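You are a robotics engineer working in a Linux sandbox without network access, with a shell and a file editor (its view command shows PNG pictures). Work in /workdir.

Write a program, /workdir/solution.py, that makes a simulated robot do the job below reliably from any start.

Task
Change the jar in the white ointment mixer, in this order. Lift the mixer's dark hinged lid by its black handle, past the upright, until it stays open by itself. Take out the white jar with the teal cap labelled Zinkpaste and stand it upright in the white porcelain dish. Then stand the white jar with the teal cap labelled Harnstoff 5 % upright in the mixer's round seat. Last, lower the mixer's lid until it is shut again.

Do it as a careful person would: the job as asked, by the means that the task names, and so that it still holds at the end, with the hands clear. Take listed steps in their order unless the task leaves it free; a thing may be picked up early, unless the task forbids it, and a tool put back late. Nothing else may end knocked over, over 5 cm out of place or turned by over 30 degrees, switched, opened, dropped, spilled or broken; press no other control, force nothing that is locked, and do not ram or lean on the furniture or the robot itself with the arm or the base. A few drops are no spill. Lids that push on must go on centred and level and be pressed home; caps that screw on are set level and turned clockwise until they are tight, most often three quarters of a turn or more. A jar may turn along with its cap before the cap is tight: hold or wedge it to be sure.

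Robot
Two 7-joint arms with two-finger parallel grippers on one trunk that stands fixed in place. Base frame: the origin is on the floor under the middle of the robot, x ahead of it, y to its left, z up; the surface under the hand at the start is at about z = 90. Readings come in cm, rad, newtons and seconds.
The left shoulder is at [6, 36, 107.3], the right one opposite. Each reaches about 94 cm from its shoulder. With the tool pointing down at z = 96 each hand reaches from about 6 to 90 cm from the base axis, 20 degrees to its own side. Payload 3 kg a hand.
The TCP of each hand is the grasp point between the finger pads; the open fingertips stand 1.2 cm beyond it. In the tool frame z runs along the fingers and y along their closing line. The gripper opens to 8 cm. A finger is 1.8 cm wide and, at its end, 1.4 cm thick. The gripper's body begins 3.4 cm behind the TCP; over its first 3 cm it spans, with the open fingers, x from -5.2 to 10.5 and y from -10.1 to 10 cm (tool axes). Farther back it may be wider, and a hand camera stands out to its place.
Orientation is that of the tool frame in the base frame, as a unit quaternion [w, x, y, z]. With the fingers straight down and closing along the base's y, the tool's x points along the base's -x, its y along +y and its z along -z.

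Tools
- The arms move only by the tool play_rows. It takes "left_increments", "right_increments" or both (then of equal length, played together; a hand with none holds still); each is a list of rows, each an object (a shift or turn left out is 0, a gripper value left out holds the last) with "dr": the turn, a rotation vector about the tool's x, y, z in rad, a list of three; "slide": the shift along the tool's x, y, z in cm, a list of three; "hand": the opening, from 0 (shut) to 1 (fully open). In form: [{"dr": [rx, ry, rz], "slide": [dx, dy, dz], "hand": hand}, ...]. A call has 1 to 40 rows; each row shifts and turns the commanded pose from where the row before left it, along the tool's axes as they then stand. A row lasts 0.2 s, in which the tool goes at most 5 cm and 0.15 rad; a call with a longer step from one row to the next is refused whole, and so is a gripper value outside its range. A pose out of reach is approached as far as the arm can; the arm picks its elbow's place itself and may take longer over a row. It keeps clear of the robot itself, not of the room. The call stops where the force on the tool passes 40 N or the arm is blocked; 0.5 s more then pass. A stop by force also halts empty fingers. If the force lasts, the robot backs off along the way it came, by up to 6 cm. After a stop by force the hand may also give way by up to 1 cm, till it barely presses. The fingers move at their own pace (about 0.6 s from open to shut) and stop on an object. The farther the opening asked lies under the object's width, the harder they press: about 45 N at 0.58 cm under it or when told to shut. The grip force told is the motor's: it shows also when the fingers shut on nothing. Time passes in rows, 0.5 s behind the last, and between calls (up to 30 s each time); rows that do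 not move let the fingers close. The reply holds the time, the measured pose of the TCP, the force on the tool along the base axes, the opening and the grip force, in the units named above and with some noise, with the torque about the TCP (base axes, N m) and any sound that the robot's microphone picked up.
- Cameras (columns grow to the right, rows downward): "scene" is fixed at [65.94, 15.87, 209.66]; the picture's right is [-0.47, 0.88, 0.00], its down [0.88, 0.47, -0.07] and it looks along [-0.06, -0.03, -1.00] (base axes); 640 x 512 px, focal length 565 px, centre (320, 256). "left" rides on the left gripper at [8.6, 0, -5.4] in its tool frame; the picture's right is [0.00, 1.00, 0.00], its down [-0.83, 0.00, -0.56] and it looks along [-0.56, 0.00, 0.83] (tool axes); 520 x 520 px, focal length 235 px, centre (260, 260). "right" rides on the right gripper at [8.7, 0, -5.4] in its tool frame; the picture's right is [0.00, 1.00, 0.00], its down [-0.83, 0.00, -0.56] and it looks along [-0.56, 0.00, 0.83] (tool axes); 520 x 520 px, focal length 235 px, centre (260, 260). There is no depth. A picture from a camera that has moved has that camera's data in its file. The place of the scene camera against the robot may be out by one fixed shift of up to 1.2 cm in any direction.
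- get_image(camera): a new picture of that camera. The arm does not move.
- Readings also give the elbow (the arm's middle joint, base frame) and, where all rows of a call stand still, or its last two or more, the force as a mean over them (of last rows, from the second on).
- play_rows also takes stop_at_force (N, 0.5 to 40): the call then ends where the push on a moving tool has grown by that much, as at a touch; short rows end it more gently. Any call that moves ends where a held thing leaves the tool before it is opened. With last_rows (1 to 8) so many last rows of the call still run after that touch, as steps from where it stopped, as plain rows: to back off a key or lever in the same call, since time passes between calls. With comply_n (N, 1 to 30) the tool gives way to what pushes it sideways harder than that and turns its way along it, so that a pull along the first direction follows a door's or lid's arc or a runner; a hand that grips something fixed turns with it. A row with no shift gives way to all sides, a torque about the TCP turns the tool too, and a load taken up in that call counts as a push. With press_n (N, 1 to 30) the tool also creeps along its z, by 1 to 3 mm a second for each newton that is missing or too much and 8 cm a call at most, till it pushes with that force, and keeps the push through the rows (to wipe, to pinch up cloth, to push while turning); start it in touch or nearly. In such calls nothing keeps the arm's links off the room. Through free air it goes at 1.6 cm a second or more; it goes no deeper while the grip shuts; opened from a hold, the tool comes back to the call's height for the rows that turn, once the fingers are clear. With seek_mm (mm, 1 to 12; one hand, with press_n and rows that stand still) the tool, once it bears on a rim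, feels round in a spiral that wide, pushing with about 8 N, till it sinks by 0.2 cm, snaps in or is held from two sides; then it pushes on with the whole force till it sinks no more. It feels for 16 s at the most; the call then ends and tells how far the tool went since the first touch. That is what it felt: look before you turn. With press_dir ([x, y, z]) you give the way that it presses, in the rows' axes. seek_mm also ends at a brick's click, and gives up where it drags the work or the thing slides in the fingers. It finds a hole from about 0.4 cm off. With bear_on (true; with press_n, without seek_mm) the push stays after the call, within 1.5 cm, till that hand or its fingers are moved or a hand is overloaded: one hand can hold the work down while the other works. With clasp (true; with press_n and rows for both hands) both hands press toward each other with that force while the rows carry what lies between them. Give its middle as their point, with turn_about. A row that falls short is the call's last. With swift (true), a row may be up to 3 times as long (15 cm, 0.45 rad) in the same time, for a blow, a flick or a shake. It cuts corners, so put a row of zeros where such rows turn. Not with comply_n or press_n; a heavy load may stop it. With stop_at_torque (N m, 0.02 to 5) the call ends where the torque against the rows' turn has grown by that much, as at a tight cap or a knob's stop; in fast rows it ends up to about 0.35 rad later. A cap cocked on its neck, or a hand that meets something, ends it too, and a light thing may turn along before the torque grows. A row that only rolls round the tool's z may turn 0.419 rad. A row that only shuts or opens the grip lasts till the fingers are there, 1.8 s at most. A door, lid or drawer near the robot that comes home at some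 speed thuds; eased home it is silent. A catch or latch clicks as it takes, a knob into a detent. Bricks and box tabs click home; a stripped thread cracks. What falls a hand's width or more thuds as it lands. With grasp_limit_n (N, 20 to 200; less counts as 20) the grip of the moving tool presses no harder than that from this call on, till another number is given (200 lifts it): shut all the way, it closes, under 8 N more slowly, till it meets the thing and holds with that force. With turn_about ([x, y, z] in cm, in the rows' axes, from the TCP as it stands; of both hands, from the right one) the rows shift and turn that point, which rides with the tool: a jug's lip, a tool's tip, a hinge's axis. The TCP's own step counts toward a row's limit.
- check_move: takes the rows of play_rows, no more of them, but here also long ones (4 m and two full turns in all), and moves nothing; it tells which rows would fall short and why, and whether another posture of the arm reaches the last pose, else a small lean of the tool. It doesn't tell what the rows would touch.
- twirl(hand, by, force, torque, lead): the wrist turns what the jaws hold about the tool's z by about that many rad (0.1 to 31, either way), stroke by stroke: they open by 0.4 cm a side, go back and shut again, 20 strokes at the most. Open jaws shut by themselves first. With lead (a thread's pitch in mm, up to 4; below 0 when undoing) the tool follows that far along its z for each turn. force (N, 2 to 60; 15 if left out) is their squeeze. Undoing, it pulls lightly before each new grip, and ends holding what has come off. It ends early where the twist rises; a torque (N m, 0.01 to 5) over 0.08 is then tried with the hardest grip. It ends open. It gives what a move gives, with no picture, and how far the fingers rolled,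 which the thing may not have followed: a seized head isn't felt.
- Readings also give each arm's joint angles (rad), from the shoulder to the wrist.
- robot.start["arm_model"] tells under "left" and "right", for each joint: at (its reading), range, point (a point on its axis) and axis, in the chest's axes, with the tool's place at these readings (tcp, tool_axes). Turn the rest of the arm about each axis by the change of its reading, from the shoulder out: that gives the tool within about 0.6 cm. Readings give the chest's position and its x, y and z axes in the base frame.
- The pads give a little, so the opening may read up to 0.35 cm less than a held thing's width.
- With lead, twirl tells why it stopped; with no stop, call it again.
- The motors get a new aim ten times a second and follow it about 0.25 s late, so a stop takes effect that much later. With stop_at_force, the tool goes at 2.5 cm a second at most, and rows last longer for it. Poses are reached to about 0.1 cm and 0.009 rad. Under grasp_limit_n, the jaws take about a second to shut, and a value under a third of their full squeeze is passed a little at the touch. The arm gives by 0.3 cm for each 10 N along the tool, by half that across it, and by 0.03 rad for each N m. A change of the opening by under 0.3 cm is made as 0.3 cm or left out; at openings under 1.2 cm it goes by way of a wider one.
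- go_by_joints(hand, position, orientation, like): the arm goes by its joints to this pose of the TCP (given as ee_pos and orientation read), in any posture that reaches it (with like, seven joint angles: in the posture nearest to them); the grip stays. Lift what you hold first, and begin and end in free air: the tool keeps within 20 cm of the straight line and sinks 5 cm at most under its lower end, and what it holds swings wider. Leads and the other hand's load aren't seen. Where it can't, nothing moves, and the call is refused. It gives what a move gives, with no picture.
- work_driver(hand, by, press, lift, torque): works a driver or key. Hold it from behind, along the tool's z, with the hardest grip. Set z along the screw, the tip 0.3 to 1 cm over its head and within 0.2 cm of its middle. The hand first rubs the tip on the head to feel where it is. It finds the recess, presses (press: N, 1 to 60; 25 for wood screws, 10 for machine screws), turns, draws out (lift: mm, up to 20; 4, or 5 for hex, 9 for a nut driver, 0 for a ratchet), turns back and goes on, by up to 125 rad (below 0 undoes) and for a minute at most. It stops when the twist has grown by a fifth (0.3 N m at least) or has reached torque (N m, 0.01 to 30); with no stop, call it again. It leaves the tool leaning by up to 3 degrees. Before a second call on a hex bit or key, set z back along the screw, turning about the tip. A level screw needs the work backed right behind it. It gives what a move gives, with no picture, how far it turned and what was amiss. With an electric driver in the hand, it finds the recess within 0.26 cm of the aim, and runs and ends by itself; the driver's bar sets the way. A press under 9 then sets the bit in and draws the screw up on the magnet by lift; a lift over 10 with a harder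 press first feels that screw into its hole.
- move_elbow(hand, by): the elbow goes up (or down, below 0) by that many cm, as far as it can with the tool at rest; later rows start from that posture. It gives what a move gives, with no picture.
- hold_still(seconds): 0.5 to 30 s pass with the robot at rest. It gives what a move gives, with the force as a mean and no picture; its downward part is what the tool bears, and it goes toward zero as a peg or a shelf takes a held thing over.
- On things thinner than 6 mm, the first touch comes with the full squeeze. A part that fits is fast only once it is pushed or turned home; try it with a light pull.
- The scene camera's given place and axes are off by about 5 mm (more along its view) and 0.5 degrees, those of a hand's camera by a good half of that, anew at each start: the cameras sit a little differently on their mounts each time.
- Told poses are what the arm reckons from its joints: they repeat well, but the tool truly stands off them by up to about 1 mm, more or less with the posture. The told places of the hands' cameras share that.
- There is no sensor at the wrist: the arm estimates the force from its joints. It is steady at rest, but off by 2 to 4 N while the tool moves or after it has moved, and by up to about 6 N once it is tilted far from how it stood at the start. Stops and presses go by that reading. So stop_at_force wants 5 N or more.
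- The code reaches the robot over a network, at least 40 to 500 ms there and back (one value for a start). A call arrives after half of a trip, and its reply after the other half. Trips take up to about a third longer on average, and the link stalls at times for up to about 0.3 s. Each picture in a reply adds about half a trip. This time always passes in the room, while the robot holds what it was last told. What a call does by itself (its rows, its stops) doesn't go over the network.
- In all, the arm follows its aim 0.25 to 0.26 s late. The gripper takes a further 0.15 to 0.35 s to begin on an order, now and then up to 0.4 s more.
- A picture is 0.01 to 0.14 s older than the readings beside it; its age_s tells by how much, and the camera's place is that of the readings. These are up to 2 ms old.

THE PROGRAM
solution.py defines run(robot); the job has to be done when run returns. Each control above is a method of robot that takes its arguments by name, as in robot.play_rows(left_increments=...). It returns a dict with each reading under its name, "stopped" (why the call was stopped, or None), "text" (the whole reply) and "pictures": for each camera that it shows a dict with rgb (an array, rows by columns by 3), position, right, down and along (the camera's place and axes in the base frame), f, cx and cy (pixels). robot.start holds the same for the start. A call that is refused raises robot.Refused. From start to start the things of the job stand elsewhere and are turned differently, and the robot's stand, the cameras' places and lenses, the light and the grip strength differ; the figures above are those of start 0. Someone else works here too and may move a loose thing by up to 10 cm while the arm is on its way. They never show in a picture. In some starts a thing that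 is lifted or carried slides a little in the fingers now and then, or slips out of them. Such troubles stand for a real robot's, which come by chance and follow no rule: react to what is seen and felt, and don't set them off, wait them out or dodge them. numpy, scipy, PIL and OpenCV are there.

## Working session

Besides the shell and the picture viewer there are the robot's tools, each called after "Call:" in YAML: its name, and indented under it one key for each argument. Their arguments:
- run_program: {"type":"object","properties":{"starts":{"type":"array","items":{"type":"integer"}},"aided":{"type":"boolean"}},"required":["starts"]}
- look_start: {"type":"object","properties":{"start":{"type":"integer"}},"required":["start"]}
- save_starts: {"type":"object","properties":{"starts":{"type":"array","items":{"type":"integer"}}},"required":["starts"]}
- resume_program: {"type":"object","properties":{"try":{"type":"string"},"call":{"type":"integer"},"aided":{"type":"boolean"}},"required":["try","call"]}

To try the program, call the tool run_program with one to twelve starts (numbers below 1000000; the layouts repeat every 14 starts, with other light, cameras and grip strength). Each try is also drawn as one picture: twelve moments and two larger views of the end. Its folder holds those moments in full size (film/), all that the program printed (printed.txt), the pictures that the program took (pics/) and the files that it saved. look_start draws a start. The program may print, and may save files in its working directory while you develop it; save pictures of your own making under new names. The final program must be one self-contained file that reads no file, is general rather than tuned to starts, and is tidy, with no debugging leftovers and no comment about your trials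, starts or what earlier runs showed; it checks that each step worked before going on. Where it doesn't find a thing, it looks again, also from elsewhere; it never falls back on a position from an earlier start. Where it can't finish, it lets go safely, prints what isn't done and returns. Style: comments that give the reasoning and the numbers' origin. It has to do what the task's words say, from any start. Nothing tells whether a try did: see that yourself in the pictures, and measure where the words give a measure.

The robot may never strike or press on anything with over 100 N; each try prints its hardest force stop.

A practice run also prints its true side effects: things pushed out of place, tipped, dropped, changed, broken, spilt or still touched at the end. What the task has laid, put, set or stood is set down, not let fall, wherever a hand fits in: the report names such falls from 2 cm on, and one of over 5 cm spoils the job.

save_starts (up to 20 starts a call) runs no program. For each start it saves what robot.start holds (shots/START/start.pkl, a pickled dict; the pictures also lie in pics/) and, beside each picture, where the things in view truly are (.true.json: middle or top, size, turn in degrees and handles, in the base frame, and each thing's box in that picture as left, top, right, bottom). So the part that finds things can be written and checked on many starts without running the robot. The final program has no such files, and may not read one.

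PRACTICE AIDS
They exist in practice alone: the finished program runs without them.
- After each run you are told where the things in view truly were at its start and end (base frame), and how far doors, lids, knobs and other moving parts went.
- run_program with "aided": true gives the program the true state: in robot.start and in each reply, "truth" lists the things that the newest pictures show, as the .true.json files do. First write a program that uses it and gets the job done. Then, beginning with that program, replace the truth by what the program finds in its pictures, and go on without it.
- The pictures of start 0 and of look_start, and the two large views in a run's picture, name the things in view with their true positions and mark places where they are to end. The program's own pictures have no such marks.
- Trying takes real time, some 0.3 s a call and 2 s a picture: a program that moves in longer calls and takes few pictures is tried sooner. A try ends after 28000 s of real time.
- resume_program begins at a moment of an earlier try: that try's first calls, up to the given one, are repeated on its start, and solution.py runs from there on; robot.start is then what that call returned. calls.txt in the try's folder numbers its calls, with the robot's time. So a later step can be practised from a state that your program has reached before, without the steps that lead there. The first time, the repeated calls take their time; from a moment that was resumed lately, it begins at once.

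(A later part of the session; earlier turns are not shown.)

```bash
cd /workdir; ls; ls dev runs | head -100; wc -l dev/p1.py dev/p2.py dev/p3.py
```

```text
dev
pics
runs
shots
solution.py
start0
dev:
base.py
e1.py
e2.py
e3.py
e4.py
e5.py
e6.py
e7.py
m1.py
m2.py
meas.py
mk.sh
mont.py
p1.py
p2.py
p3.py
padfit.py
rep.sh
show.sh
t1.py
t2.py
t3.py
t4.py
t5.py
tr.py
ut.py
vis0.py

runs:
002_start0
003_start0
004_start0
005_start1
005_start10
005_start14
005_start2
006_start0
007_start10
008_start10
009_start12
012_start0
012_start12
012_start14
013_start1
013_start12
014_start54
014_start57
015_start58
015_start59
015_start60
015_start61
015_start62
015_start63
015_start64
015_start65
015_start66
015_start67
  389 dev/p1.py
  519 dev/p2.py
   31 dev/p3.py
  939 total
```

```bash
cd /workdir; cat dev/p1.py
```

```text
"""Change the jar in the ointment mixer: open the lid, stand the old jar in the dish, seat the new one, shut the lid.

Every place comes from the pictures: the outline of a simple solid of known size is fitted to the edges that a
camera shows. Lengths are in cm, angles in degrees, forces in newtons.
"""
import cv2
import numpy as np
from scipy.optimize import minimize
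from scipy.spatial.transform import Rotation

X, Y, Z = np.eye(3)


# ---------------------------------------------------------------- geometry

def turn(axis, degrees):
    return Rotation.from_rotvec(np.asarray(axis, float) * np.radians(degrees)).as_matrix()


def leaning(tilt, heading=0.0):
    """Tool axes with the fingers swung forward from straight down by tilt, the camera on the near, low side."""
    return turn(Z, heading) @ turn(Y, -tilt) @ np.diag([-1.0, 1.0, -1.0])


def bearing(vector):
    return np.degrees(np.arctan2(vector[1], vector[0]))


def apart(a, b):
    """Distance in plan."""
    return float(np.hypot(a[0] - b[0], a[1] - b[1]))


def box(xs, ys, zs):
    return np.array([[x, y, z] for x in xs for y in ys for z in zs], float)


def rings(*levels, n=48):
    """Points on circles about z, each given as (radius, z)."""
    a = np.arange(n) * 2 * np.pi / n
    return np.vstack([np.column_stack([r * np.cos(a), r * np.sin(a), np.full(n, z)]) for r, z in levels])


# ---------------------------------------------------------------- the things' own sizes, measured off pictures

BENCH = 90.0        # nominal height of the work top; the mixer, once found, gives the true one

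# Mixer axes: origin in the middle of the hinge, x from its front to its back, y along the hinge, z up.
HINGE_HEIGHT = 15.5
HOOD = box([-22, 0], [-11.95, 11.95], [-0.4, 5.55])     # the lid is a box of 0.5 cm sheet, open below
HOOD_EDGE = np.array([-22, 0, 5.55])                    # its upper front edge
HOOD_WALL = np.array([-18.5, 11.72, 0.4])               # a place to pinch its left wall
BAR, BAR_RADIUS = np.array([-19.5, 0, 8.5]), 0.5        # the handle's bar
BAR_SOLID = BAR + rings((0.2, -4.4), (0.48, -3.95), (0.48, 3.95), (0.2, 4.4), n=16)[:, [0, 2, 1]]
FULLY_OPEN = 100.0
KEYS = [("green", box([-26.27, -24.63], [-3.42, -0.58], [-5.5, -5.0])),     # START
        ("red", box([-26.27, -24.63], [-7.92, -5.08], [-5.5, -5.0])),       # STOP
        ("red", box([-26.88, -24.02], [-12.35, -10.75], [-5.5, -4.9]))]     # power switch
SEAT = np.array([-12, 0, -3.8])                         # middle of the seat's floor
SEAT_CUP = rings((3.75, 3.1), (3.75, -0.3))             # the teal cup round it, from that floor
# What the hand has to keep off, as (low corner, high corner).
FIXTURES = [([-28.5, -13, -16], [-22, 13, -4.6]),       # key panel
            ([-31, -8, -12], [-28, -4, -7]),            # time dial
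            ([-22.3, -13, -16], [1.5, 13, -0.5]),       # housing
            ([-0.5, -12, 0], [13, 12, 23]),             # open lid
            ([1.5, -99, 31.5], [25, 99, 60]),           # wall shelf with its brackets
            ([-99, -99, -20], [99, 99, -15.5])]         # work top

# A jar's place is the middle of the top of its cap.
JAR_HEIGHT, JAR_RADIUS = 7.53, 2.98
CAP = rings((2.88, 0), (2.98, -0.15), (2.98, -1.5), (2.9, -2.0))
JAR = rings((JAR_RADIUS, 0), (JAR_RADIUS, -JAR_HEIGHT), n=16)

# The dish's place is the middle of its flat floor, which is just as wide as a jar.
DISH_FLOOR, DISH_DEPTH, DISH_RADIUS = 0.7, 3.55, 5.92
DISH_RIM = rings((DISH_RADIUS, DISH_DEPTH), (DISH_RADIUS, DISH_DEPTH - 0.15))

# The hand in tool axes, from the robot's description and from pictures of it.
TIP = 1.2           # the fingertips stand this far beyond the TCP
FINGER = 0.95       # half a finger's width
CAMERA_AT = np.array([8.572, 0.0, -5.402])
CAMERA_AXES = np.array([[0, -0.827, -0.5622], [1, 0, 0], [0, -0.5622, 0.827]])
OPEN_PAD = np.array([[0.9, 4.88, 0.94], [0.9, 4.9, -0.46], [-0.9, 4.81, -0.53], [-0.9, 4.0, -0.5],
                     [-0.9, 4.01, 0.9], [-0.9, 4.08, 1.32], [0.9, 3.82, 0.92]])
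HAND = np.vstack([box([-2.2, 2.2], np.linspace(-10.1, 10.1, 9), [-3.4, -10]),       # body
                  box([-5.3], [-1.7, 1.7], [-4.7, -8.2]),                           # its plug
                  box([7.5, 9.3, 11.2], [-1.3, 1.3], [-4.9, -8.2]),                 # camera
                  box([-1, 1], [-6.6, 6.6], [-2.4]),                                # open fingers' knuckles
                  rings((5.5, -12), (5.5, -20), (5.5, -28), n=8)])                  # wrist
SHOULDER = np.array([6.0, 36.0, 107.3])
# The arm's last joint axis passes 8.8 cm beside its wrist centre, 20.7 cm behind the TCP. Stretched, the wrist
# centre is 71.9 cm from the shoulder; the last centimetre is left unused, for the arm tracks badly there.
WRIST_BACK, WRIST_ASIDE, ARM_LENGTH = 20.7, 8.8, 71.0


class Trouble(Exception):
    """A step cannot be finished."""


# ---------------------------------------------------------------- pictures

def white_gains(rgb):
    """Channel gains that undo a camera's colour cast: most of this room is grey or white."""
    px = cv2.GaussianBlur(rgb.astype(np.float32), (0, 0), 1.0).reshape(-1, 3)
    px = px[(px[:, 1] > 60) & (px.max(1) < 245)]
    return (1 / np.median(px / px[:, 1:2], 0)).astype(np.float32)


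class View:
    """A picture with its camera's geometry and with maps in which one kind of thing stands out."""

    def __init__(self, picture, gains, mount=None):
        roll, shift = mount or (np.eye(3), np.zeros(3))
        told = np.column_stack([picture["right"], picture["down"], picture["along"]])
        self.axes = told @ roll
        self.eye = np.asarray(picture["position"], float) + told @ shift
        self.f = picture["f"]
        self.centre = np.array([picture["cx"], picture["cy"]]) - 0.5
        r, g, b = np.moveaxis(cv2.GaussianBlur(picture["rgb"].astype(np.float32), (0, 0), 0.8) * gains, -1, 0)
        level = (r + g + b) / 3 + 8
        exposure = float(np.median(level))
        # Linear in the light, so that a blurred edge stays where it is.
        self.light = level / exposure
        self.dark = -self.light
        self.tint = (np.minimum(g, b) - r) / exposure
        self.smoke = (b - g) / exposure - 0.3 * self.light      # the hood is darker and bluer than the wall tiles
        # Independent of the light, for thresholds.
        self.red = (r - np.maximum(g, b)) / level
        self.green = (g - np.maximum(r, b)) / level
        self.teal = (np.minimum(g, b) - r) / level
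        self.jade = (2 * g - r - b) / level                     # tells a cap from the bluer seat and hood
        self.free = np.ones(level.shape, np.float32)

    def pixel(self, points):
        c = (np.asarray(points, float) - self.eye) @ self.axes
        return self.centre + self.f * c[..., :2] / np.maximum(c[..., 2:], 0.5)

    def on_level(self, pixel, z):
        ray = self.axes @ np.append((np.asarray(pixel, float) - self.centre) / self.f, 1.0)
        return self.eye + ray * (z - self.eye[2]) / ray[2]

    def hide(self, solid):
        """Leave out what lies behind this convex solid."""
        hull = cv2.convexHull(np.clip(self.pixel(solid), -9999, 9999).astype(np.int32))
        cv2.fillConvexPoly(self.free, hull, 0)

    def patches(self, mask, least):
        """Middle and area, in pixels, of each patch of the mask."""
        _, _, stats, middles = cv2.connectedComponentsWithStats((mask & (self.free > 0)).astype(np.uint8))
        return [(m, a) for m, a in zip(middles[1:], stats[1:, cv2.CC_STAT_AREA]) if a >= least]


def sample(image, pixels):
    """The image's values at these places, NaN outside it."""
    p = np.asarray(pixels, np.float32)
    flat = p.reshape(p.shape[0], -1, 2)
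    return cv2.remap(image, flat[..., 0], flat[..., 1], cv2.INTER_LINEAR,
                     borderMode=cv2.BORDER_CONSTANT, borderValue=np.nan).reshape(p.shape[:-1])


class Outline:
    """The outline of a convex solid, body(x), which in image is brighter than its ground by at least step."""

    POINTS = 120

    def __init__(self, view, image, body, step):
        self.view, self.image, self.body, self.step = view, image, body, step

    def search(self, x, reach):
        """Spread points along the outline and find the edge within reach pixels of each."""
        px = self.view.pixel(self.body(x))
        i = cv2.convexHull(px.astype(np.float32), returnPoints=False)[:, 0]
        j = np.roll(i, -1)
        along = np.append(0, np.cumsum(np.linalg.norm(px[j] - px[i], axis=1)))
        s = (np.arange(self.POINTS) + 0.5) * along[-1] / self.POINTS
        k = np.searchsorted(along, s) - 1
        self.i, self.j, self.share = i[k], j[k], ((s - along[k]) / np.diff(along)[k])[:, None]
        d = px[self.j] - px[self.i]
        self.normal = np.column_stack([d[:, 1], -d[:, 0]]) / np.linalg.norm(d, axis=1)[:, None]
        base = self.points(x)
        offsets = np.arange(-reach - 1.5, reach + 1.75, 0.5)
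        profile = sample(self.image, base[:, None] + offsets[None, :, None] * self.normal[:, None])
        fall, offsets = np.nan_to_num(profile[:, :-4] - profile[:, 4:]), offsets[2:-2]
        k = 1 + np.argmax((fall * np.exp(-0.5 * (offsets / reach) ** 2))[:, 1:-1], axis=1)
        a, b, c = (fall[np.arange(len(k)), k + m] for m in (-1, 0, 1))
        shift = offsets[k] + 0.5 * np.clip((c - a) / (2 * np.maximum(2 * b - a - c, 1e-6)), -1, 1)
        self.edge = base + shift[:, None] * self.normal
        self.seen = sample(self.view.free, base) > 0.99
        self.weight = self.seen * np.clip(b / self.step - 0.5, 0, 1)

    def points(self, x):
        px = self.view.pixel(self.body(x))
        return px[self.i] * (1 - self.share) + px[self.j] * self.share

    def residual(self, x):
        return np.sum((self.points(x) - self.edge) * self.normal, axis=1)

    def support(self, x):
        """The share of the visible outline that lies on an edge; a mere scrap of it in view counts for little."""
        hits = (self.weight > 0.5) & (np.abs(self.residual(x)) < 1.5)
        return hits.sum() / max(self.seen.sum(), 0.4 * self.POINTS)


WIDE, NARROW = (12, 10, 6, 4, 2.5, 2.5), (5, 4, 2.5, 2.5)      # search reaches in pixels, round by round


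def fit(outlines, start, spread, reaches=WIDE):
    """Robust least squares from start, which is trusted to about spread. Gives x and each outline's support."""
    start, spread = np.array(start, float), np.array(spread, float)
    x = start

    def residual(v):
        return np.concatenate([o.residual(v) for o in outlines])

    for reach in reaches:
        for o in outlines:
            o.search(x, reach)
        weight, r = np.concatenate([o.weight for o in outlines]), residual(x)
        jac = np.column_stack([(residual(x + 1e-3 * e) - r) / 1e-3 for e in np.diag(spread)])
        dx = np.zeros(len(x))
        for scale in (0.6, 0.4, 0.3, 0.3):
            # Neighbouring points share their errors, so each counts for a fifth.
            w = 0.2 * weight / (1 + ((r + jac @ dx) / (scale * reach)) ** 2) ** 2
            dx = -np.linalg.solve((jac.T * w) @ jac + np.eye(len(x)), (jac.T * w) @ r + (x - start) / spread)
        x = x + dx * spread
    return x, np.array([o.support(x) for o in outlines])


def find_mount(picture, gains):
    """How a hand camera really sits (roll, shift), from where it shows the two open finger pads."""
    view = View(picture, gains)
    view.eye, view.axes = np.zeros(3), np.eye(3)
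    pads = [(OPEN_PAD * [1, side, 1] - CAMERA_AT) @ CAMERA_AXES for side in (-1, 1)]
    outlines = [Outline(view, view.dark, lambda x, p=p: (p - x[:3]) @ turn(Z, x[3]), 0.1) for p in pads]
    for guess in ([0, 0, 0], [0, 0.4, 0.5], [0, -0.4, -0.5], [0.4, 0, 0], [-0.4, 0, 0], [0, 0.4, -0.5], [0, -0.4, 0.5]):
        x, support = fit(outlines, guess + [0], [0.5, 0.5, 0.5, 1], (16, 12, 8, 5, 3, 2.5))
        if support.min() > 0.7:
            return turn(Z, x[3]), x[:3]
    return None


# ---------------------------------------------------------------- finding the things

class Mixer:
    """The mixer's place, as (x, y, z of the hinge, heading)."""

    def __init__(self, place):
        self.place = np.array(place, float)
        self.hinge, self.heading = self.place[:3], self.place[3]
        self.axes = turn(Z, self.heading)
        self.bench = self.hinge[2] - HINGE_HEIGHT

    def at(self, points, lid_angle=0.0):
        """Base coordinates of points of the mixer, or of its lid at that angle."""
        return self.hinge + np.asarray(points, float) @ (self.axes @ turn(Y, lid_angle)).T

    def local(self, points):
        return (np.asarray(points, float) - self.hinge) @ self.axes

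    def pose(self, point, tilt):
        return self.at(point), leaning(tilt, self.heading)

    def refined(self, views, spread):
        """Fitted to the shut lid, its handle and the keys. Gives the mixer and the support of those five."""
        parts = [("tint", HOOD, 0.015), ("dark", BAR_SOLID, 0.06)] + [(colour, key, 0.05) for colour, key in KEYS]
        outlines = [Outline(view, getattr(view, image), lambda x, solid=solid: Mixer(x).at(solid), step)
                    for view in views for image, solid, step in parts]
        place, support = fit(outlines, self.place, spread)
        return Mixer(place), support.reshape(len(views), -1).max(0)

    def lid_angle(self, view):
        """The angle at which the hood's outline fits best, None if it fits nowhere."""
        outline = [Outline(view, view.smoke, lambda x: self.at(HOOD, x[0]), 0.025)]
        tries = [fit(outline, [angle], [2], (6, 3)) for angle in np.arange(0, FULLY_OPEN + 1, 2.5)]
        angle, support = fit(outline, max(tries, key=lambda t: t[1][0])[0], [3], NARROW)
        return float(angle[0]) if support[0] > 0.6 else None


def spot_mixer(view):
    """The mixer is known by its row of keys: red, red and green. Gives (support, mixer) for each such row."""
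    switch, stop, start = (KEYS[i][1].mean(0) for i in (2, 1, 0))
    level = BENCH + HINGE_HEIGHT + start[2]
    reds = [view.on_level(m, level) for m, _ in view.patches(view.red > 0.15, 12)]
    greens = [view.on_level(m, level) for m, _ in view.patches(view.green > 0.06, 12)]
    found = []
    for green in greens:
        for red in reds:
            middle = red + (green - red) * apart(stop, switch) / apart(start, switch)
            if abs(apart(green, red) - apart(start, switch)) < 1.5 and any(apart(r, middle) < 1 for r in reds):
                heading = bearing(green - red) - 90
                guess = Mixer([*(green - turn(Z, heading) @ start), heading])
                mixer, support = guess.refined([view], [1.5, 1.5, 0.5, 3])
                if support.mean() > 0.55:
                    found.append((support.mean(), mixer))
    return found


def fit_dish(views, guess, reaches=WIDE):
    """The dish's place from its bright rim, and the rim's support in the last view."""
    outlines = [Outline(view, view.light, lambda x: DISH_RIM + x, 0.04) for view in views]
    place, support = fit(outlines, guess, [1.5, 1.5, 0.05], reaches)
    return place, support[-1]


def spot_dish(view, bench):
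    """Gives (support, place) for each bright disc that has the dish's width at the height of its rim."""
    cell, floor = 0.4, bench + DISH_FLOOR
    xs, ys = np.arange(25, 105, cell), np.arange(-70, 70, cell)
    grid = np.stack(np.meshgrid(xs, ys, [floor + DISH_DEPTH], indexing="ij"), -1)[:, :, 0]
    slope = np.nan_to_num(np.gradient(sample(np.where(view.free > 0, view.light, np.nan), view.pixel(grid))))
    slope /= np.hypot(*slope) + 0.02        # its direction counts, not the contrast
    offset = cell * np.mgrid[-17:18, -17:18]
    radius = np.hypot(*offset) + 1e-6
    ring = np.exp(-((radius - DISH_RADIUS) / 0.35) ** 2)
    score = -sum(cv2.filter2D(s, -1, ring * o / radius) for s, o in zip(slope, offset)) / ring.sum()
    peaks = np.argwhere((score > 0.2) & (score == cv2.dilate(score, np.ones((11, 11)))))
    fits = [fit_dish([view], [xs[i], ys[j], floor], NARROW) for i, j in peaks]
    return [(support, place) for place, support in fits if support > 0.7]


def fit_cap(views, guess, height_spread=0.1):
    """An upright jar's place from its teal cap, and the cap's support in the last view."""
    outlines = [Outline(view, view.jade, lambda x: CAP + x, 0.1) for view in views]
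    place, support = fit(outlines, guess, [2, 2, height_spread])
    return place, support[-1]


def spot_caps(view, floors):
    """Gives (support, place) for each upright jar that stands on one of these heights."""
    found = []
    for middle, area in view.patches(view.teal > 0.22, 150):
        for floor in floors:
            guess = view.on_level(middle, floor + JAR_HEIGHT - 1) + Z
            size = np.pi * (JAR_RADIUS * view.f / max((guess - view.eye) @ view.axes[:, 2], 1)) ** 2
            if 0.3 * size < area < 3 * size:
                place, support = fit_cap([view], guess)
                if support > 0.7:
                    found.append((support, place))
    return found


class Load:
    """A jar in the fingers: its place (top) and its axes (upright) in tool axes.

    The camera rides with the hand, so the ribs, ring and print on the jar's near side stay put in the picture
    unless the jar slides. Between two flat pads it can only shift along them and swing about the closing line.
    """

    def __init__(self, arm, jar, view):
        round_it = np.radians(bearing(view.eye - jar) + np.linspace(-55, 55, 45))
        # The cap with its ring, and the top of the label; the neck between them is clear and shows the room.
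        levels = [(JAR_RADIUS, d) for d in np.arange(0.1, 2.15, 0.05)] + [(2.88, d) for d in np.arange(3, 4.3, 0.05)]
        skin = np.array([[r * np.cos(a), r * np.sin(a), -d] for r, d in levels for a in round_it])
        self.skin = (jar + skin - arm.position) @ arm.axes
        self.top = self.first_top = (jar - arm.position) @ arm.axes
        self.upright = self.first_upright = arm.axes.T
        self.slide = np.zeros(3)        # toward the camera, down, and the swing in tens of degrees
        self.pattern = self.read(arm, view, self.slide)

    def moved(self, points, slide):
        middle, up = self.skin.mean(0), self.first_upright[:, 2]
        return (points - middle) @ turn(Y, 10 * slide[2]).T + middle + slide[0] * np.cross(up, Y) - slide[1] * up

    def read(self, arm, view, slide):
        """Brightness and colour of the skin, each brought to mean 0 and length 1."""
        px = view.pixel(arm.position + self.moved(self.skin, slide) @ arm.axes.T)
        values = np.nan_to_num([np.log(sample(view.light, px)), sample(view.jade, px)])
        values -= values.mean(1, keepdims=True)
        return values / (np.linalg.norm(values, axis=1, keepdims=True) + 1e-9)

    def follow(self, arm, view):
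        """Bring top and upright up to date. They stay as they are if the pattern is not to be found."""
        def mismatch(slide):
            return 1 - np.sum(self.read(arm, view, slide) * self.pattern) / 2

        def settle(start):
            simplex = start + np.vstack([np.zeros(3), np.diag([0.2, 0.08, 0.3])])
            return minimize(mismatch, start, method="Nelder-Mead",
                            options={"initial_simplex": simplex, "xatol": 0.01, "fatol": 1e-3})

        best = settle(self.slide)
        if best.fun > 0.12:
            grid = box([-0.8, 0, 0.8], np.arange(-1.5, 3, 0.12), np.arange(-3, 3.1, 1))
            best = min([best] + [settle(s) for s in sorted(grid, key=mismatch)[:4]], key=lambda r: r.fun)
        if best.fun < 0.35:
            self.slide = best.x
            self.top = self.moved(self.first_top, best.x)
            self.upright = turn(Y, 10 * best.x[2]) @ self.first_upright
        return best.fun
```

```bash
cd /workdir; cat dev/p2.py; cat dev/p3.py
```

```text
# ---------------------------------------------------------------- the arms

class Arm:
    """One arm with its gripper and camera. A pose is (position, axes) of the TCP in the base frame."""

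    def __init__(self, robot, side):
        self.robot, self.side = robot, side
        self.sign = 1 if side == "left" else -1
        self.shoulder = SHOULDER * [1, self.sign, 1]
        self.note(robot.start)
        picture = robot.start["pictures"][side]
        self.gains = white_gains(picture["rgb"])
        self.mount = None
        self.load = None
        self.first_view = self.view(picture)

    def note(self, reply):
        w, x, y, z = reply[self.side + "_orientation"]
        self.position = np.array(reply[self.side + "_ee_pos"], float)
        self.axes = Rotation.from_quat([x, y, z, w]).as_matrix()
        self.width = reply[self.side + "_width"]

    def play(self, rows, **options):
        """True if all rows ran without a stop."""
        for first in range(0, len(rows), 40):
            reply = self.robot.play_rows(**{self.side + "_increments": rows[first:first + 40]}, **options)
            self.note(reply)
            if reply["stopped"]:
                return False
        return True

    def move(self, *way, step=4.0, swing=0.12, grip=None, stop=None):
        """Go straight from pose to pose, step cm and swing rad to a row. True unless something stopped the hand."""
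        position, axes, rows = self.position, self.axes, []
        for goal, goal_axes in way:
            spin = Rotation.from_matrix(axes.T @ goal_axes).as_rotvec()
            n = max(1, int(np.ceil(max(np.linalg.norm(goal - position) / step, np.linalg.norm(spin) / swing))))
            for _ in range(n):
                rows.append({"slide": ((goal - position) @ axes / n).tolist(), "dr": (spin / n).tolist()})
                axes = axes @ Rotation.from_rotvec(spin / n).as_matrix()
            position = goal
        if grip is not None:
            rows[0]["hand"] = grip
        return self.play(rows, **({"stop_at_force": stop} if stop else {}))

    def go(self, *way, **options):
        """A move through free air, which has to arrive."""
        self.move(*way, **options)
        if np.linalg.norm(self.position - way[-1][0]) > 0.3:
            self.move(way[-1], step=1.0, stop=15)
        if np.linalg.norm(self.position - way[-1][0]) > 1.0:
            raise Trouble(f"the {self.side} hand was held up on its way")

    def grip(self, opening, force=200):
        self.play([{"hand": opening}], grasp_limit_n=force)

    def view(self, picture):
        if self.mount is None and self.width > 7.9:
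            self.mount = find_mount(picture, self.gains)
        view = View(picture, self.gains, self.mount)
        finger = np.vstack([box([-1.1, 1.1], [-0.1, 1.6], [1.4]), box([-1.2, 1.2], [-0.1, 2.9], [-3.6])])
        solids = [(finger + Y * self.width / 2) * [1, side, 1] for side in (-1, 1)]
        solids.append(box([-2, 2.4], [-10, 10], [-3.3, -8]))
        for solid in solids:
            view.hide(self.position + solid @ self.axes.T)
        return view

    def look(self):
        return self.view(self.robot.get_image(camera=self.side)["pictures"][self.side])

    def spare_reach(self, position, axes):
        """How much farther the arm could stretch in this pose."""
        to_wrist = position - WRIST_BACK * axes[:, 2] - self.shoulder
        along = to_wrist @ axes[:, 2]
        return ARM_LENGTH - np.hypot(along, np.sqrt(to_wrist @ to_wrist - along ** 2) - WRIST_ASIDE)

    def within_reach(self, position, axes):
        """This pose, drawn in toward the shoulder as far as the arm needs."""
        inward = (self.shoulder - position) * [1, 1, 0] / apart(self.shoulder, position)
        while self.spare_reach(position, axes) < 0.5:
            position = position + 0.5 * inward
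        return position, axes


# ---------------------------------------------------------------- the lid

class Lid:
    """Works the mixer's lid with one arm.

    The gap under the handle's bar, 2.45 cm, takes the two shut fingers (1.9 cm) but not an open pair, and once
    the lid stands up the handle lies behind it, under a shelf. So the shut fingers keep about one tilt all the
    way: they hook under the bar, and as the lid turns the bar rolls round onto their tips. The bar cannot get
    past the tips nor the hood's front edge past the fingers, so the lid is held in both directions.
    """

    TOP = 92.0          # farther on the fingertips lose the bar and the wrist comes within 1 cm of the shelf
    BALANCE = 71.0      # the lid's weight stands over the hinge here, so it stays without being held
    STEEPEST = 142.0    # lid angle plus tilt at which the tips still cover 0.3 cm of the bar

    def __init__(self, arm, mixer):
        self.arm, self.mixer = arm, mixer

    def handle_pose(self, angle, tilt, back=0.0, slack=0.0):
        """The shut fingers on the bar; back draws them out along themselves, slack keeps them off it sideways."""
        axes = leaning(tilt, self.mixer.heading)
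        bar = self.mixer.at(BAR, angle)
        # Across the fingers: beside the bar if the hood's edge leaves room, else just clear of that edge.
        room = (self.mixer.at(HOOD_EDGE, angle) - bar) @ axes[:, 0]
        across = room - FINGER - np.interp(angle + tilt, [130, self.STEEPEST], [0.3, 0.15])
        if across >= FINGER + BAR_RADIUS:
            # Hooked, with the tips 1 cm past the bar; less as the room runs out.
            beyond = min(1.0, 2.5 * (across - FINGER - BAR_RADIUS))
            across = min(across, FINGER + BAR_RADIUS + slack)
        else:
            beyond = -np.sqrt(max(BAR_RADIUS ** 2 - max(abs(across) - FINGER, 0) ** 2, 0))
            across -= slack
        return bar + axes @ [across, 0, beyond - TIP - back], axes

    def handle_tilt(self, angle):
        """The tilt for this lid angle: 50 passes under the shelf, more if the reach asks it. None if none will do."""
        for tilt in np.arange(np.interp(angle, [0, 30], [45, 50]), self.STEEPEST - angle + 0.1, 0.5):
            if self.arm.spare_reach(*self.handle_pose(angle, tilt)) > 0:
                return tilt
        return None

    def handle_arc(self, start, end):
        angles = np.linspace(start, end, 2 + int(abs(end - start) / 1.5))[1:]
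        return [self.handle_pose(angle, self.handle_tilt(angle)) for angle in angles]

    def wall_pose(self, angle, back=0.0):
        """The jaws astride the hood's left wall, tilted so that the hand stays clear of its front wall."""
        axes = leaning(np.interp(angle, [66, FULLY_OPEN], [76, 62]), self.mixer.heading)
        return self.mixer.at(HOOD_WALL, angle) - back * axes[:, 2], axes

    def lookout(self, aside=0.0):
        """Outside the lid's sweep, with all of the hood in view at any angle."""
        return self.mixer.pose([-21, aside, 27], 40)

    def angle(self):
        for aside in (0, -8, 8):
            self.arm.go(self.lookout(aside), grip=0.0)
            angle = self.mixer.lid_angle(self.arm.look())
            if angle is not None:
                return angle
        raise Trouble("the lid is not to be made out")

    def take_handle(self, angle):
        tilt = self.handle_tilt(angle)
        self.arm.go(self.handle_pose(angle, tilt, 6, 0.4), step=3, grip=0.0)
        return self.arm.move(self.handle_pose(angle, tilt, 0.5, 0.4), self.handle_pose(angle, tilt, 0, 0.05),
                             step=0.5, stop=15)

    def leave_handle(self):
        """Straight out along the fingers, until their tips are 1.5 cm clear of the hood's edge."""
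        self.arm.move((self.arm.position - 5 * self.arm.axes[:, 2], self.arm.axes), step=0.5, stop=20)

    def lift(self, angle, top):
        # The catch may take 25 N, which is 30 N square to the sloping fingers; past it the lid takes 3 N.
        free = min(max(angle, 6.0), top)
        if self.take_handle(angle) and self.arm.move(*self.handle_arc(angle, free), step=0.3, stop=34):
            self.arm.move(*self.handle_arc(free, top), step=0.6, stop=20)
        self.leave_handle()

    def lower(self, angle, overshoot):
        # The lid comes to rest on its catch at 2 degrees. The fingertips, 0.5 cm over the hood, then press it
        # home: each degree of overshoot is 0.35 cm, and the arm gives about 0.2 cm for 10 N.
        near = min(angle, 4.0)
        if self.take_handle(angle) and self.arm.move(*self.handle_arc(angle, near), step=0.6, stop=20):
            self.arm.move(*self.handle_arc(near, -overshoot), step=0.15, stop=30)
            self.arm.move(self.handle_pose(0.5, self.handle_tilt(0), 0.5), step=0.5)
        self.leave_handle()

    def guide(self, angle, goal):
        """Turn the lid by its side wall, for the stretch where the handle is out of reach behind it."""
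        arm, gate = self.arm, self.mixer.pose([-19, HOOD_WALL[1], 23], 60)
        arm.go(gate, self.wall_pose(angle, 5), step=2.5, swing=0.07, grip=0.4)
        if arm.move(self.wall_pose(angle), step=0.5, stop=15):
            arm.grip(0.0, 20)
            if 0.15 < arm.width < 0.9:      # the sheet is 0.5 cm thick
                arm.move(*(self.wall_pose(a) for a in np.linspace(angle, goal, 10)[1:]), step=0.5, stop=18)
            arm.grip(0.4)
        arm.move((arm.position - 5 * arm.axes[:, 2], arm.axes), step=1)
        arm.go(gate, step=2.5, swing=0.07)

    def open(self):
        top = next((a for a in np.arange(self.TOP, 0, -1) if self.handle_tilt(a) is not None), 0)
        for _ in range(5):
            angle = self.angle()
            if angle > FULLY_OPEN - 3:
                return
            if angle < min(top - 5, 80):
                self.lift(angle, top)
            elif angle > 60:
                self.guide(angle, FULLY_OPEN - 0.5)     # a stiff hinge holds it short of its stop
            else:
                break
        raise Trouble("the lid does not stay open")

    def shut(self):
        overshoot = 2.5
        for _ in range(6):
            angle = self.angle()
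            if angle < 0.8:
                return
            if angle > self.BALANCE + 6 or self.handle_tilt(angle) is None:
                self.guide(angle, self.BALANCE)
            else:
                self.lower(angle, overshoot)
                overshoot = min(overshoot + 0.7, 4.0)
        raise Trouble("the lid does not shut")


# ---------------------------------------------------------------- the job

GRIP_DEPTH = 1.5        # the TCP under the top of the cap: the pads lie on the cap, with room for it to slide
GRIP_FORCE = 40         # firm on a jar of about 1 N, and easy on its plastic
HOVER = 9.0             # from this far above, the camera sees a place whole, and the jar clears the dish's rim
STEPS = ["open the lid", "stand the Zinkpaste jar in the dish", "stand the Harnstoff jar in the seat", "shut the lid"]


def agreed(found):
    """Of (support, place) pairs from several views, the place that most of them agree on."""
    return max((place for _, place in found), key=lambda p: sum(s for s, q in found if apart(p, q) < 3))


class Job:
    def __init__(self, robot):
        self.robot = robot
        self.arms = [Arm(robot, "left"), Arm(robot, "right")]
        self.scene_gains = white_gains(robot.start["pictures"]["scene"]["rgb"])
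        self.mixer = self.lid = self.dish = None
        self.jars = {}          # the last seen place of the "old" and of the "new" jar
        self.done = 0

    # ---- looking about

    def scene(self):
        return View(self.robot.get_image(camera="scene")["pictures"]["scene"], self.scene_gains)

    def park(self, arm):
        """High over the bench's front edge, before its own shoulder, where it is in nobody's way."""
        arm.go((np.array([36, 32 * arm.sign, BENCH + 48]), leaning(0)), grip=None if arm.load else 1.0)

    def ever_wider(self, arm):
        """Views of the bench, the cheap ones first, then from places high enough to clear everything on it."""
        yield arm.look()
        yield from (other.look() for other in self.arms if other is not arm)
        yield self.scene()
        if arm.position[2] < BENCH + 25:
            arm.go(arm.within_reach(arm.position * [1, 1, 0] + (BENCH + 25) * Z, arm.axes))
        for x, y in ((56, 10), (44, -8), (60, 35), (40, 25)):
            arm.go(arm.within_reach(np.array([x, y * arm.sign, BENCH + 38]), arm.axes))
            yield arm.look()

    def find_mixer(self):
        views = [arm.first_view for arm in self.arms]
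        found = [hit for view in views for hit in spot_mixer(view)]
        found = found or next(filter(None, map(spot_mixer, self.ever_wider(self.arms[0]))), None)
        if not found:
            raise Trouble("the mixer is nowhere to be seen")
        mixer = max(found, key=lambda hit: hit[0])[1]
        arm, idle = sorted(self.arms, key=lambda a: apart(a.shoulder, mixer.hinge))
        self.arms = [arm, idle]
        self.park(idle)
        # Three ever closer views, the last as near to the handle as the camera is to the fingers it is set by.
        views = []
        for point, tilt, opening in (([-28, -6, 24], 0, 1.0), ([-20, 0, 16.5], 0, 1.0), ([-25, 0, 12.5], 40, 0.0)):
            arm.go(mixer.pose(point, tilt), grip=opening)
            views.append(arm.look())
            mixer, support = mixer.refined(views, [1, 1, 1, 2])
        if arm.mount is None or support[:2].min() < 0.6:
            raise Trouble("the lid's handle cannot be placed closely enough")
        self.mixer, self.lid = mixer, Lid(arm, mixer)
        self.seat = mixer.at(SEAT)
        self.jars["old"] = self.seat + JAR_HEIGHT * Z
        return views[:2] + [a.first_view for a in self.arms]

    def survey(self):
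        views = self.find_mixer()
        # The shut mixer hides the old jar, so the one jar that stands on the bench is the new one.
        self.dish = self.search(views, lambda view: spot_dish(view, self.mixer.bench), "the dish")
        self.jars["new"] = self.search(views, lambda view: spot_caps(view, [self.mixer.bench]), "the Harnstoff jar")

    def search(self, views, spot, name):
        found = [hit for view in views for hit in spot(view)]
        if sum(support for support, _ in found) < 1.5:
            for view in self.ever_wider(self.arms[0]):
                found += spot(view)
                if sum(support for support, _ in found) >= 1.5:
                    break
        if not found:
            raise Trouble(f"{name} is nowhere to be seen")
        return agreed(found)

    def find_again(self, arm, spot, last, name):
        """The nearest match to where a thing was: it may have been pushed by 10 cm, or have dropped on the way."""
        for view in self.ever_wider(arm):
            places = [place for _, place in spot(view) if apart(place, last) < 25]
            if places:
                return min(places, key=lambda place: apart(place, last))
        raise Trouble(f"{name} is nowhere to be seen")

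    def find_dish(self, arm):
        self.dish = self.find_again(arm, lambda view: spot_dish(view, self.mixer.bench), self.dish, "the dish")

    def find_jar(self, arm, name):
        def spot(view):
            return [(s, p) for s, p in spot_caps(view, [self.mixer.bench, self.dish[2], self.seat[2]])
                    if apart(p, self.other_jar(name)) > 4]
        self.jars[name] = self.find_again(arm, spot, self.jars[name], f"the {name} jar")

    def other_jar(self, name):
        return self.jars["new" if name == "old" else "old"]

    # ---- choosing how to come at a place

    def clearance(self, position, axes, name):
        """The hand's least distance from the fixtures and from the jar that it is not after."""
        jar = self.mixer.local(self.other_jar(name))
        low, high = np.array(FIXTURES + [(jar - [3, 3, JAR_HEIGHT], jar + [3, 3, 0])]).transpose(1, 0, 2)
        points = self.mixer.local(position + HAND @ axes.T)[:, None]
        return np.linalg.norm(np.maximum(np.maximum(low - points, points - high), 0), axis=2).min()

    def approach(self, arm, position, tilt, name, spare=0.0):
        """Tool axes of this tilt that can come down to position, as near as may be to the arm's own line."""
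        line = bearing(position - arm.shoulder)
        for room in (1.5, 0.7):
            for off in sorted(range(-100, 101, 10), key=abs):
                axes = leaning(tilt, line + off)
                if all(arm.spare_reach(p, axes) > spare and self.clearance(p, axes, name) > room
                       for p in (position, position + HOVER * Z)):
                    return axes
        return None

    def plan(self, name, floor):
        """An arm and a tilt that serve both ends, for the jar has to stay upright between them.

        The steeper the hand, the higher its camera stays over the other things; the flatter, the farther it reaches.
        """
        ends = [self.jars[name] - GRIP_DEPTH * Z, floor + (JAR_HEIGHT - GRIP_DEPTH) * Z]
        for arm in self.arms:
            for spare in (4.0, 2.0, 0.0):
                for tilt in (15, 20, 25, 30, 35):
                    if all(self.approach(arm, end, tilt, name, spare) is not None for end in ends):
                        return arm, tilt
        raise Trouble(f"no arm reaches both the {name} jar and its place")

    def travel(self, arm, position, axes):
        """Up, across and down. A held jar passes 3.5 cm over the housing, which leaves room for it to slide."""
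        level = self.mixer.hinge[2] + 3 + JAR_HEIGHT - GRIP_DEPTH
        way = []
        if apart(arm.position, position) > 2:
            ends = [self.mixer.local(p * [1, 1, 0] + max(p[2], level) * Z) for p in (arm.position, position)]
            way = [(ends[0], arm.axes), (ends[1], axes)]
            near, far = sorted(ends, key=lambda end: end[0])
            if far[0] > SEAT[0] + 1 and abs(far[1] - near[1]) > 8:
                # Round the open lid's corner, not across it.
                way.insert(1, (np.array([max(near[0], SEAT[0]), far[1], max(far[2], near[2])]), axes))
            way = [arm.within_reach(self.mixer.at(p), a) for p, a in way]
        if arm.load:
            arm.move(*way, (position, axes), step=2.5)
        else:
            arm.go(*way, (position, axes), grip=1.0)

    # ---- one jar

    def pick(self, arm, name, tilt):
        """Take the jar by its cap. False if it was not where it had been seen."""
        jar, views = self.jars[name], []
        axes = self.approach(arm, jar - GRIP_DEPTH * Z, tilt, name)
        for height in (HOVER, GRIP_DEPTH + 2.2):        # the second leaves the fingertips 0.6 cm over the cap
            self.travel(arm, jar + (height - GRIP_DEPTH) * Z, axes)
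            views.append(arm.look())
            seen, support = fit_cap(views, jar)
            if support < 0.6 or apart(seen, jar) > (2.5 if height == HOVER else 0.6):
                arm.move((arm.position + (HOVER - height + 0.1) * Z, axes))
                return False
            self.jars[name] = jar = seen
        if arm.move((jar - GRIP_DEPTH * Z, axes), step=0.5, stop=12) and self.cap_is_at(arm, jar):
            arm.grip(0.0, GRIP_FORCE)
            if self.holds(arm):
                centred = jar - arm.axes[:, 1] * ((jar - arm.position) @ arm.axes[:, 1])
                arm.load = Load(arm, centred, arm.look())
                return True
            arm.grip(1.0)
        arm.move((arm.position + HOVER * Z, axes), step=2)
        return False

    def cap_is_at(self, arm, jar):
        seen, support = fit_cap([arm.look()], jar)
        # From this low the cap's top mirrors the room, so only its near half shows its colour.
        return support > 0.35 and np.linalg.norm(seen - jar) < 0.8

    def holds(self, arm):
        return abs(arm.width - 2 * JAR_RADIUS) < 0.7

    def look_with_jar(self, arm):
        """A view past the held jar. It also shows how the jar sits in the fingers now. None if it has gone."""
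        if not self.holds(arm):
            return None
        view = arm.look()
        arm.load.follow(arm, view)
        view.hide(arm.position + (arm.load.top + 1.1 * JAR @ arm.load.upright.T) @ arm.axes.T)
        return view

    def standing_pose(self, arm, floor, name):
        """The pose in which the held jar stands on floor. None if the hand cannot get there."""
        top, upright = arm.load.top, arm.load.upright
        tilt = float(np.clip(np.degrees(np.arctan2(-upright[0, 2], -upright[2, 2])), 0, 38))
        axes = self.approach(arm, floor + (JAR_HEIGHT - GRIP_DEPTH) * Z, tilt, name)
        return None if axes is None else (floor - axes @ (top - JAR_HEIGHT * upright[:, 2]), axes)

    def touch_down(self, arm, position, axes):
        """Lower until the jar bears. True if that is at the height it should be."""
        for _ in range(3):
            height = arm.position[2]
            if arm.move((position - 1.5 * Z, axes), step=0.3, stop=6):
                return False
            # The force reading wanders by some newtons, so an early stop only counts when it comes again at once.
            if arm.position[2] < position[2] + 0.4 or height - arm.position[2] < 0.15:
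                break
        return arm.position[2] < position[2] + 0.7

    def release(self, arm, name):
        self.jars[name] = arm.position + arm.axes @ arm.load.top
        arm.load = None
        arm.grip(1.0)
        arm.move(arm.within_reach(arm.position + HOVER * Z, arm.axes), step=2)

    def put(self, arm, name, goal, follow=None):
        """Stand the held jar on goal(). follow(arm, view) keeps a loose goal up to date and is False if it moved.

        False if the jar is still held, because the goal is out of reach or the jar does not go down there.
        """
        height = HOVER
        for _ in range(12):
            pose = self.standing_pose(arm, goal(), name)
            if pose is None:
                return False
            if height > 0:
                self.travel(arm, pose[0] + height * Z, pose[1])
                down = False
            else:
                down = self.touch_down(arm, *pose)
            view = self.look_with_jar(arm)
            in_place = view is not None and (follow is None or follow(arm, view))
            if view is None or (down and in_place):
                self.release(arm, name)
                return True
            # From the hover to where the jar's bottom is still 1 cm over the rim, and from there to the floor.
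            height = {HOVER: DISH_DEPTH + 1, DISH_DEPTH + 1: 0}.get(height, HOVER) if in_place else HOVER
        return False

    def follow_dish(self, arm, view):
        seen, support = fit_dish([view], self.dish)
        if support > 0.4 and apart(seen, self.dish) < 2:
            shift, self.dish = apart(seen, self.dish), seen
            return shift < 0.6
        if arm.position[2] < self.dish[2] + JAR_HEIGHT + HOVER - GRIP_DEPTH - 1:
            arm.move(arm.within_reach(arm.position + HOVER * Z, arm.axes), step=2)
        self.find_dish(arm)
        return False

    def stands_at(self, arm, name, floor, within):
        """Whether the jar is seen upright on floor; the hand hovers over where it was let go."""
        seen, support = fit_cap([arm.look()], floor + JAR_HEIGHT * Z, 0.5)
        if support > 0.7 and apart(seen, floor) < within and abs(seen[2] - floor[2] - JAR_HEIGHT) < 0.6:
            self.jars[name] = seen
            return True
        return False

    def bring(self, name, goal, within, follow=None):
        for _ in range(6):
            arm, tilt = self.plan(name, goal())
            origin = self.jars[name] - JAR_HEIGHT * Z
            if self.pick(arm, name, tilt):
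                if not self.put(arm, name, goal, follow) and not self.put(arm, name, lambda: origin):
                    raise Trouble(f"the {name} jar cannot be set down")
                if follow is not None and apart(arm.position, goal()) < 10:
                    follow(arm, arm.look())
                if self.stands_at(arm, name, goal(), within):
                    return
            self.find_jar(arm, name)
        raise Trouble(f"the {name} jar does not stay in its place")

    # ---- the whole

    def work(self):
        self.survey()
        self.lid.open()
        self.done = 1
        self.bring("old", lambda: self.dish, 1.5, self.follow_dish)
        self.done = 2
        self.bring("new", lambda: self.seat, 0.8)
        self.done = 3
        self.lid.shut()
        self.done = 4
        self.park(self.lid.arm)

    def let_go(self):
        """Set down whatever is held, by touch, and draw the hands back."""
        for arm in self.arms:
            if arm.load and self.holds(arm):
                arm.move((arm.position * [1, 1, 0] + (BENCH + 4) * Z, arm.axes), step=0.4, stop=8)
            arm.load = None
            arm.grip(1.0 if arm.width > 2 else 0.4)
            arm.move((arm.position - 8 * arm.axes[:, 2], arm.axes), step=1, stop=15)


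def run(robot):
    job = Job(robot)
    try:
        job.work()
        print("The jar is changed and the lid is shut.")
    except (Trouble, robot.Refused) as trouble:
        job.let_go()
        print(f"Stopped: {trouble}. Not done: {'; '.join(STEPS[job.done:]) or 'parking the hand'}.")


# ---- dev logging
np.set_printoptions(precision=2,suppress=True,linewidth=200)
_LOG=open('log.txt','w')
def _log(*a):
    print(*a,file=_LOG); _LOG.flush()
def _fmt(v):
    if isinstance(v,Mixer): return str(v.place)
    if isinstance(v,(tuple,list)): return '('+' '.join(_fmt(u) for u in v)+')'
    if isinstance(v,np.ndarray): return str(v) if v.ndim==1 else 'R'
    if isinstance(v,(float,np.floating)): return '%.2f'%v
    if isinstance(v,(Arm,)): return v.side
    if isinstance(v,View) or callable(v): return '.'
    return str(v)
def _wrap(owner,name,extra=None,args=True):
    f=getattr(owner,name) if owner else globals()[name]
    def g(*a,**k):
        r=f(*a,**k); _log(name,_fmt(a[1:]) if args else '','->',_fmt(r),extra(*a) if extra else ''); return r
    if owner: setattr(owner,name,g)
    else: globals()[name]=g
_note=Arm.note
def _n(self,reply):
    _note(self,reply); h=[l for l in reply.get('text','').split('\n') if l.startswith('heard')]
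    _log('    t%.0f'%reply['time'],self.side[0],self.position,'w',self.width,'F',reply[self.side+'_contact_force'],'q6',reply[self.side+'_joint angles'][5],(reply.get('stopped') or '').replace('the force on the tool changed by as much as was asked; the commanded pose now lies','TOUCH').split(' on the row')[0][:150],*h)
    if h and 'click' not in h[0] or reply.get('stopped') and 'changed by' not in reply['stopped']: print('t%.0f'%reply['time'],self.position,(reply.get('stopped') or '')[:100],*h)
Arm.note=_n
for _o,_names in ((Lid,'angle take_handle lift lower guide'),(Job,'plan pick cap_is_at touch_down put follow_dish stands_at find_again search'),(None,'fit_cap')):
    for _x in _names.split(): _wrap(_o,_x)
_wrap(Mixer,'refined',args=False)
_wrap(Load,'follow',lambda s,*a:s.slide,args=False)
```

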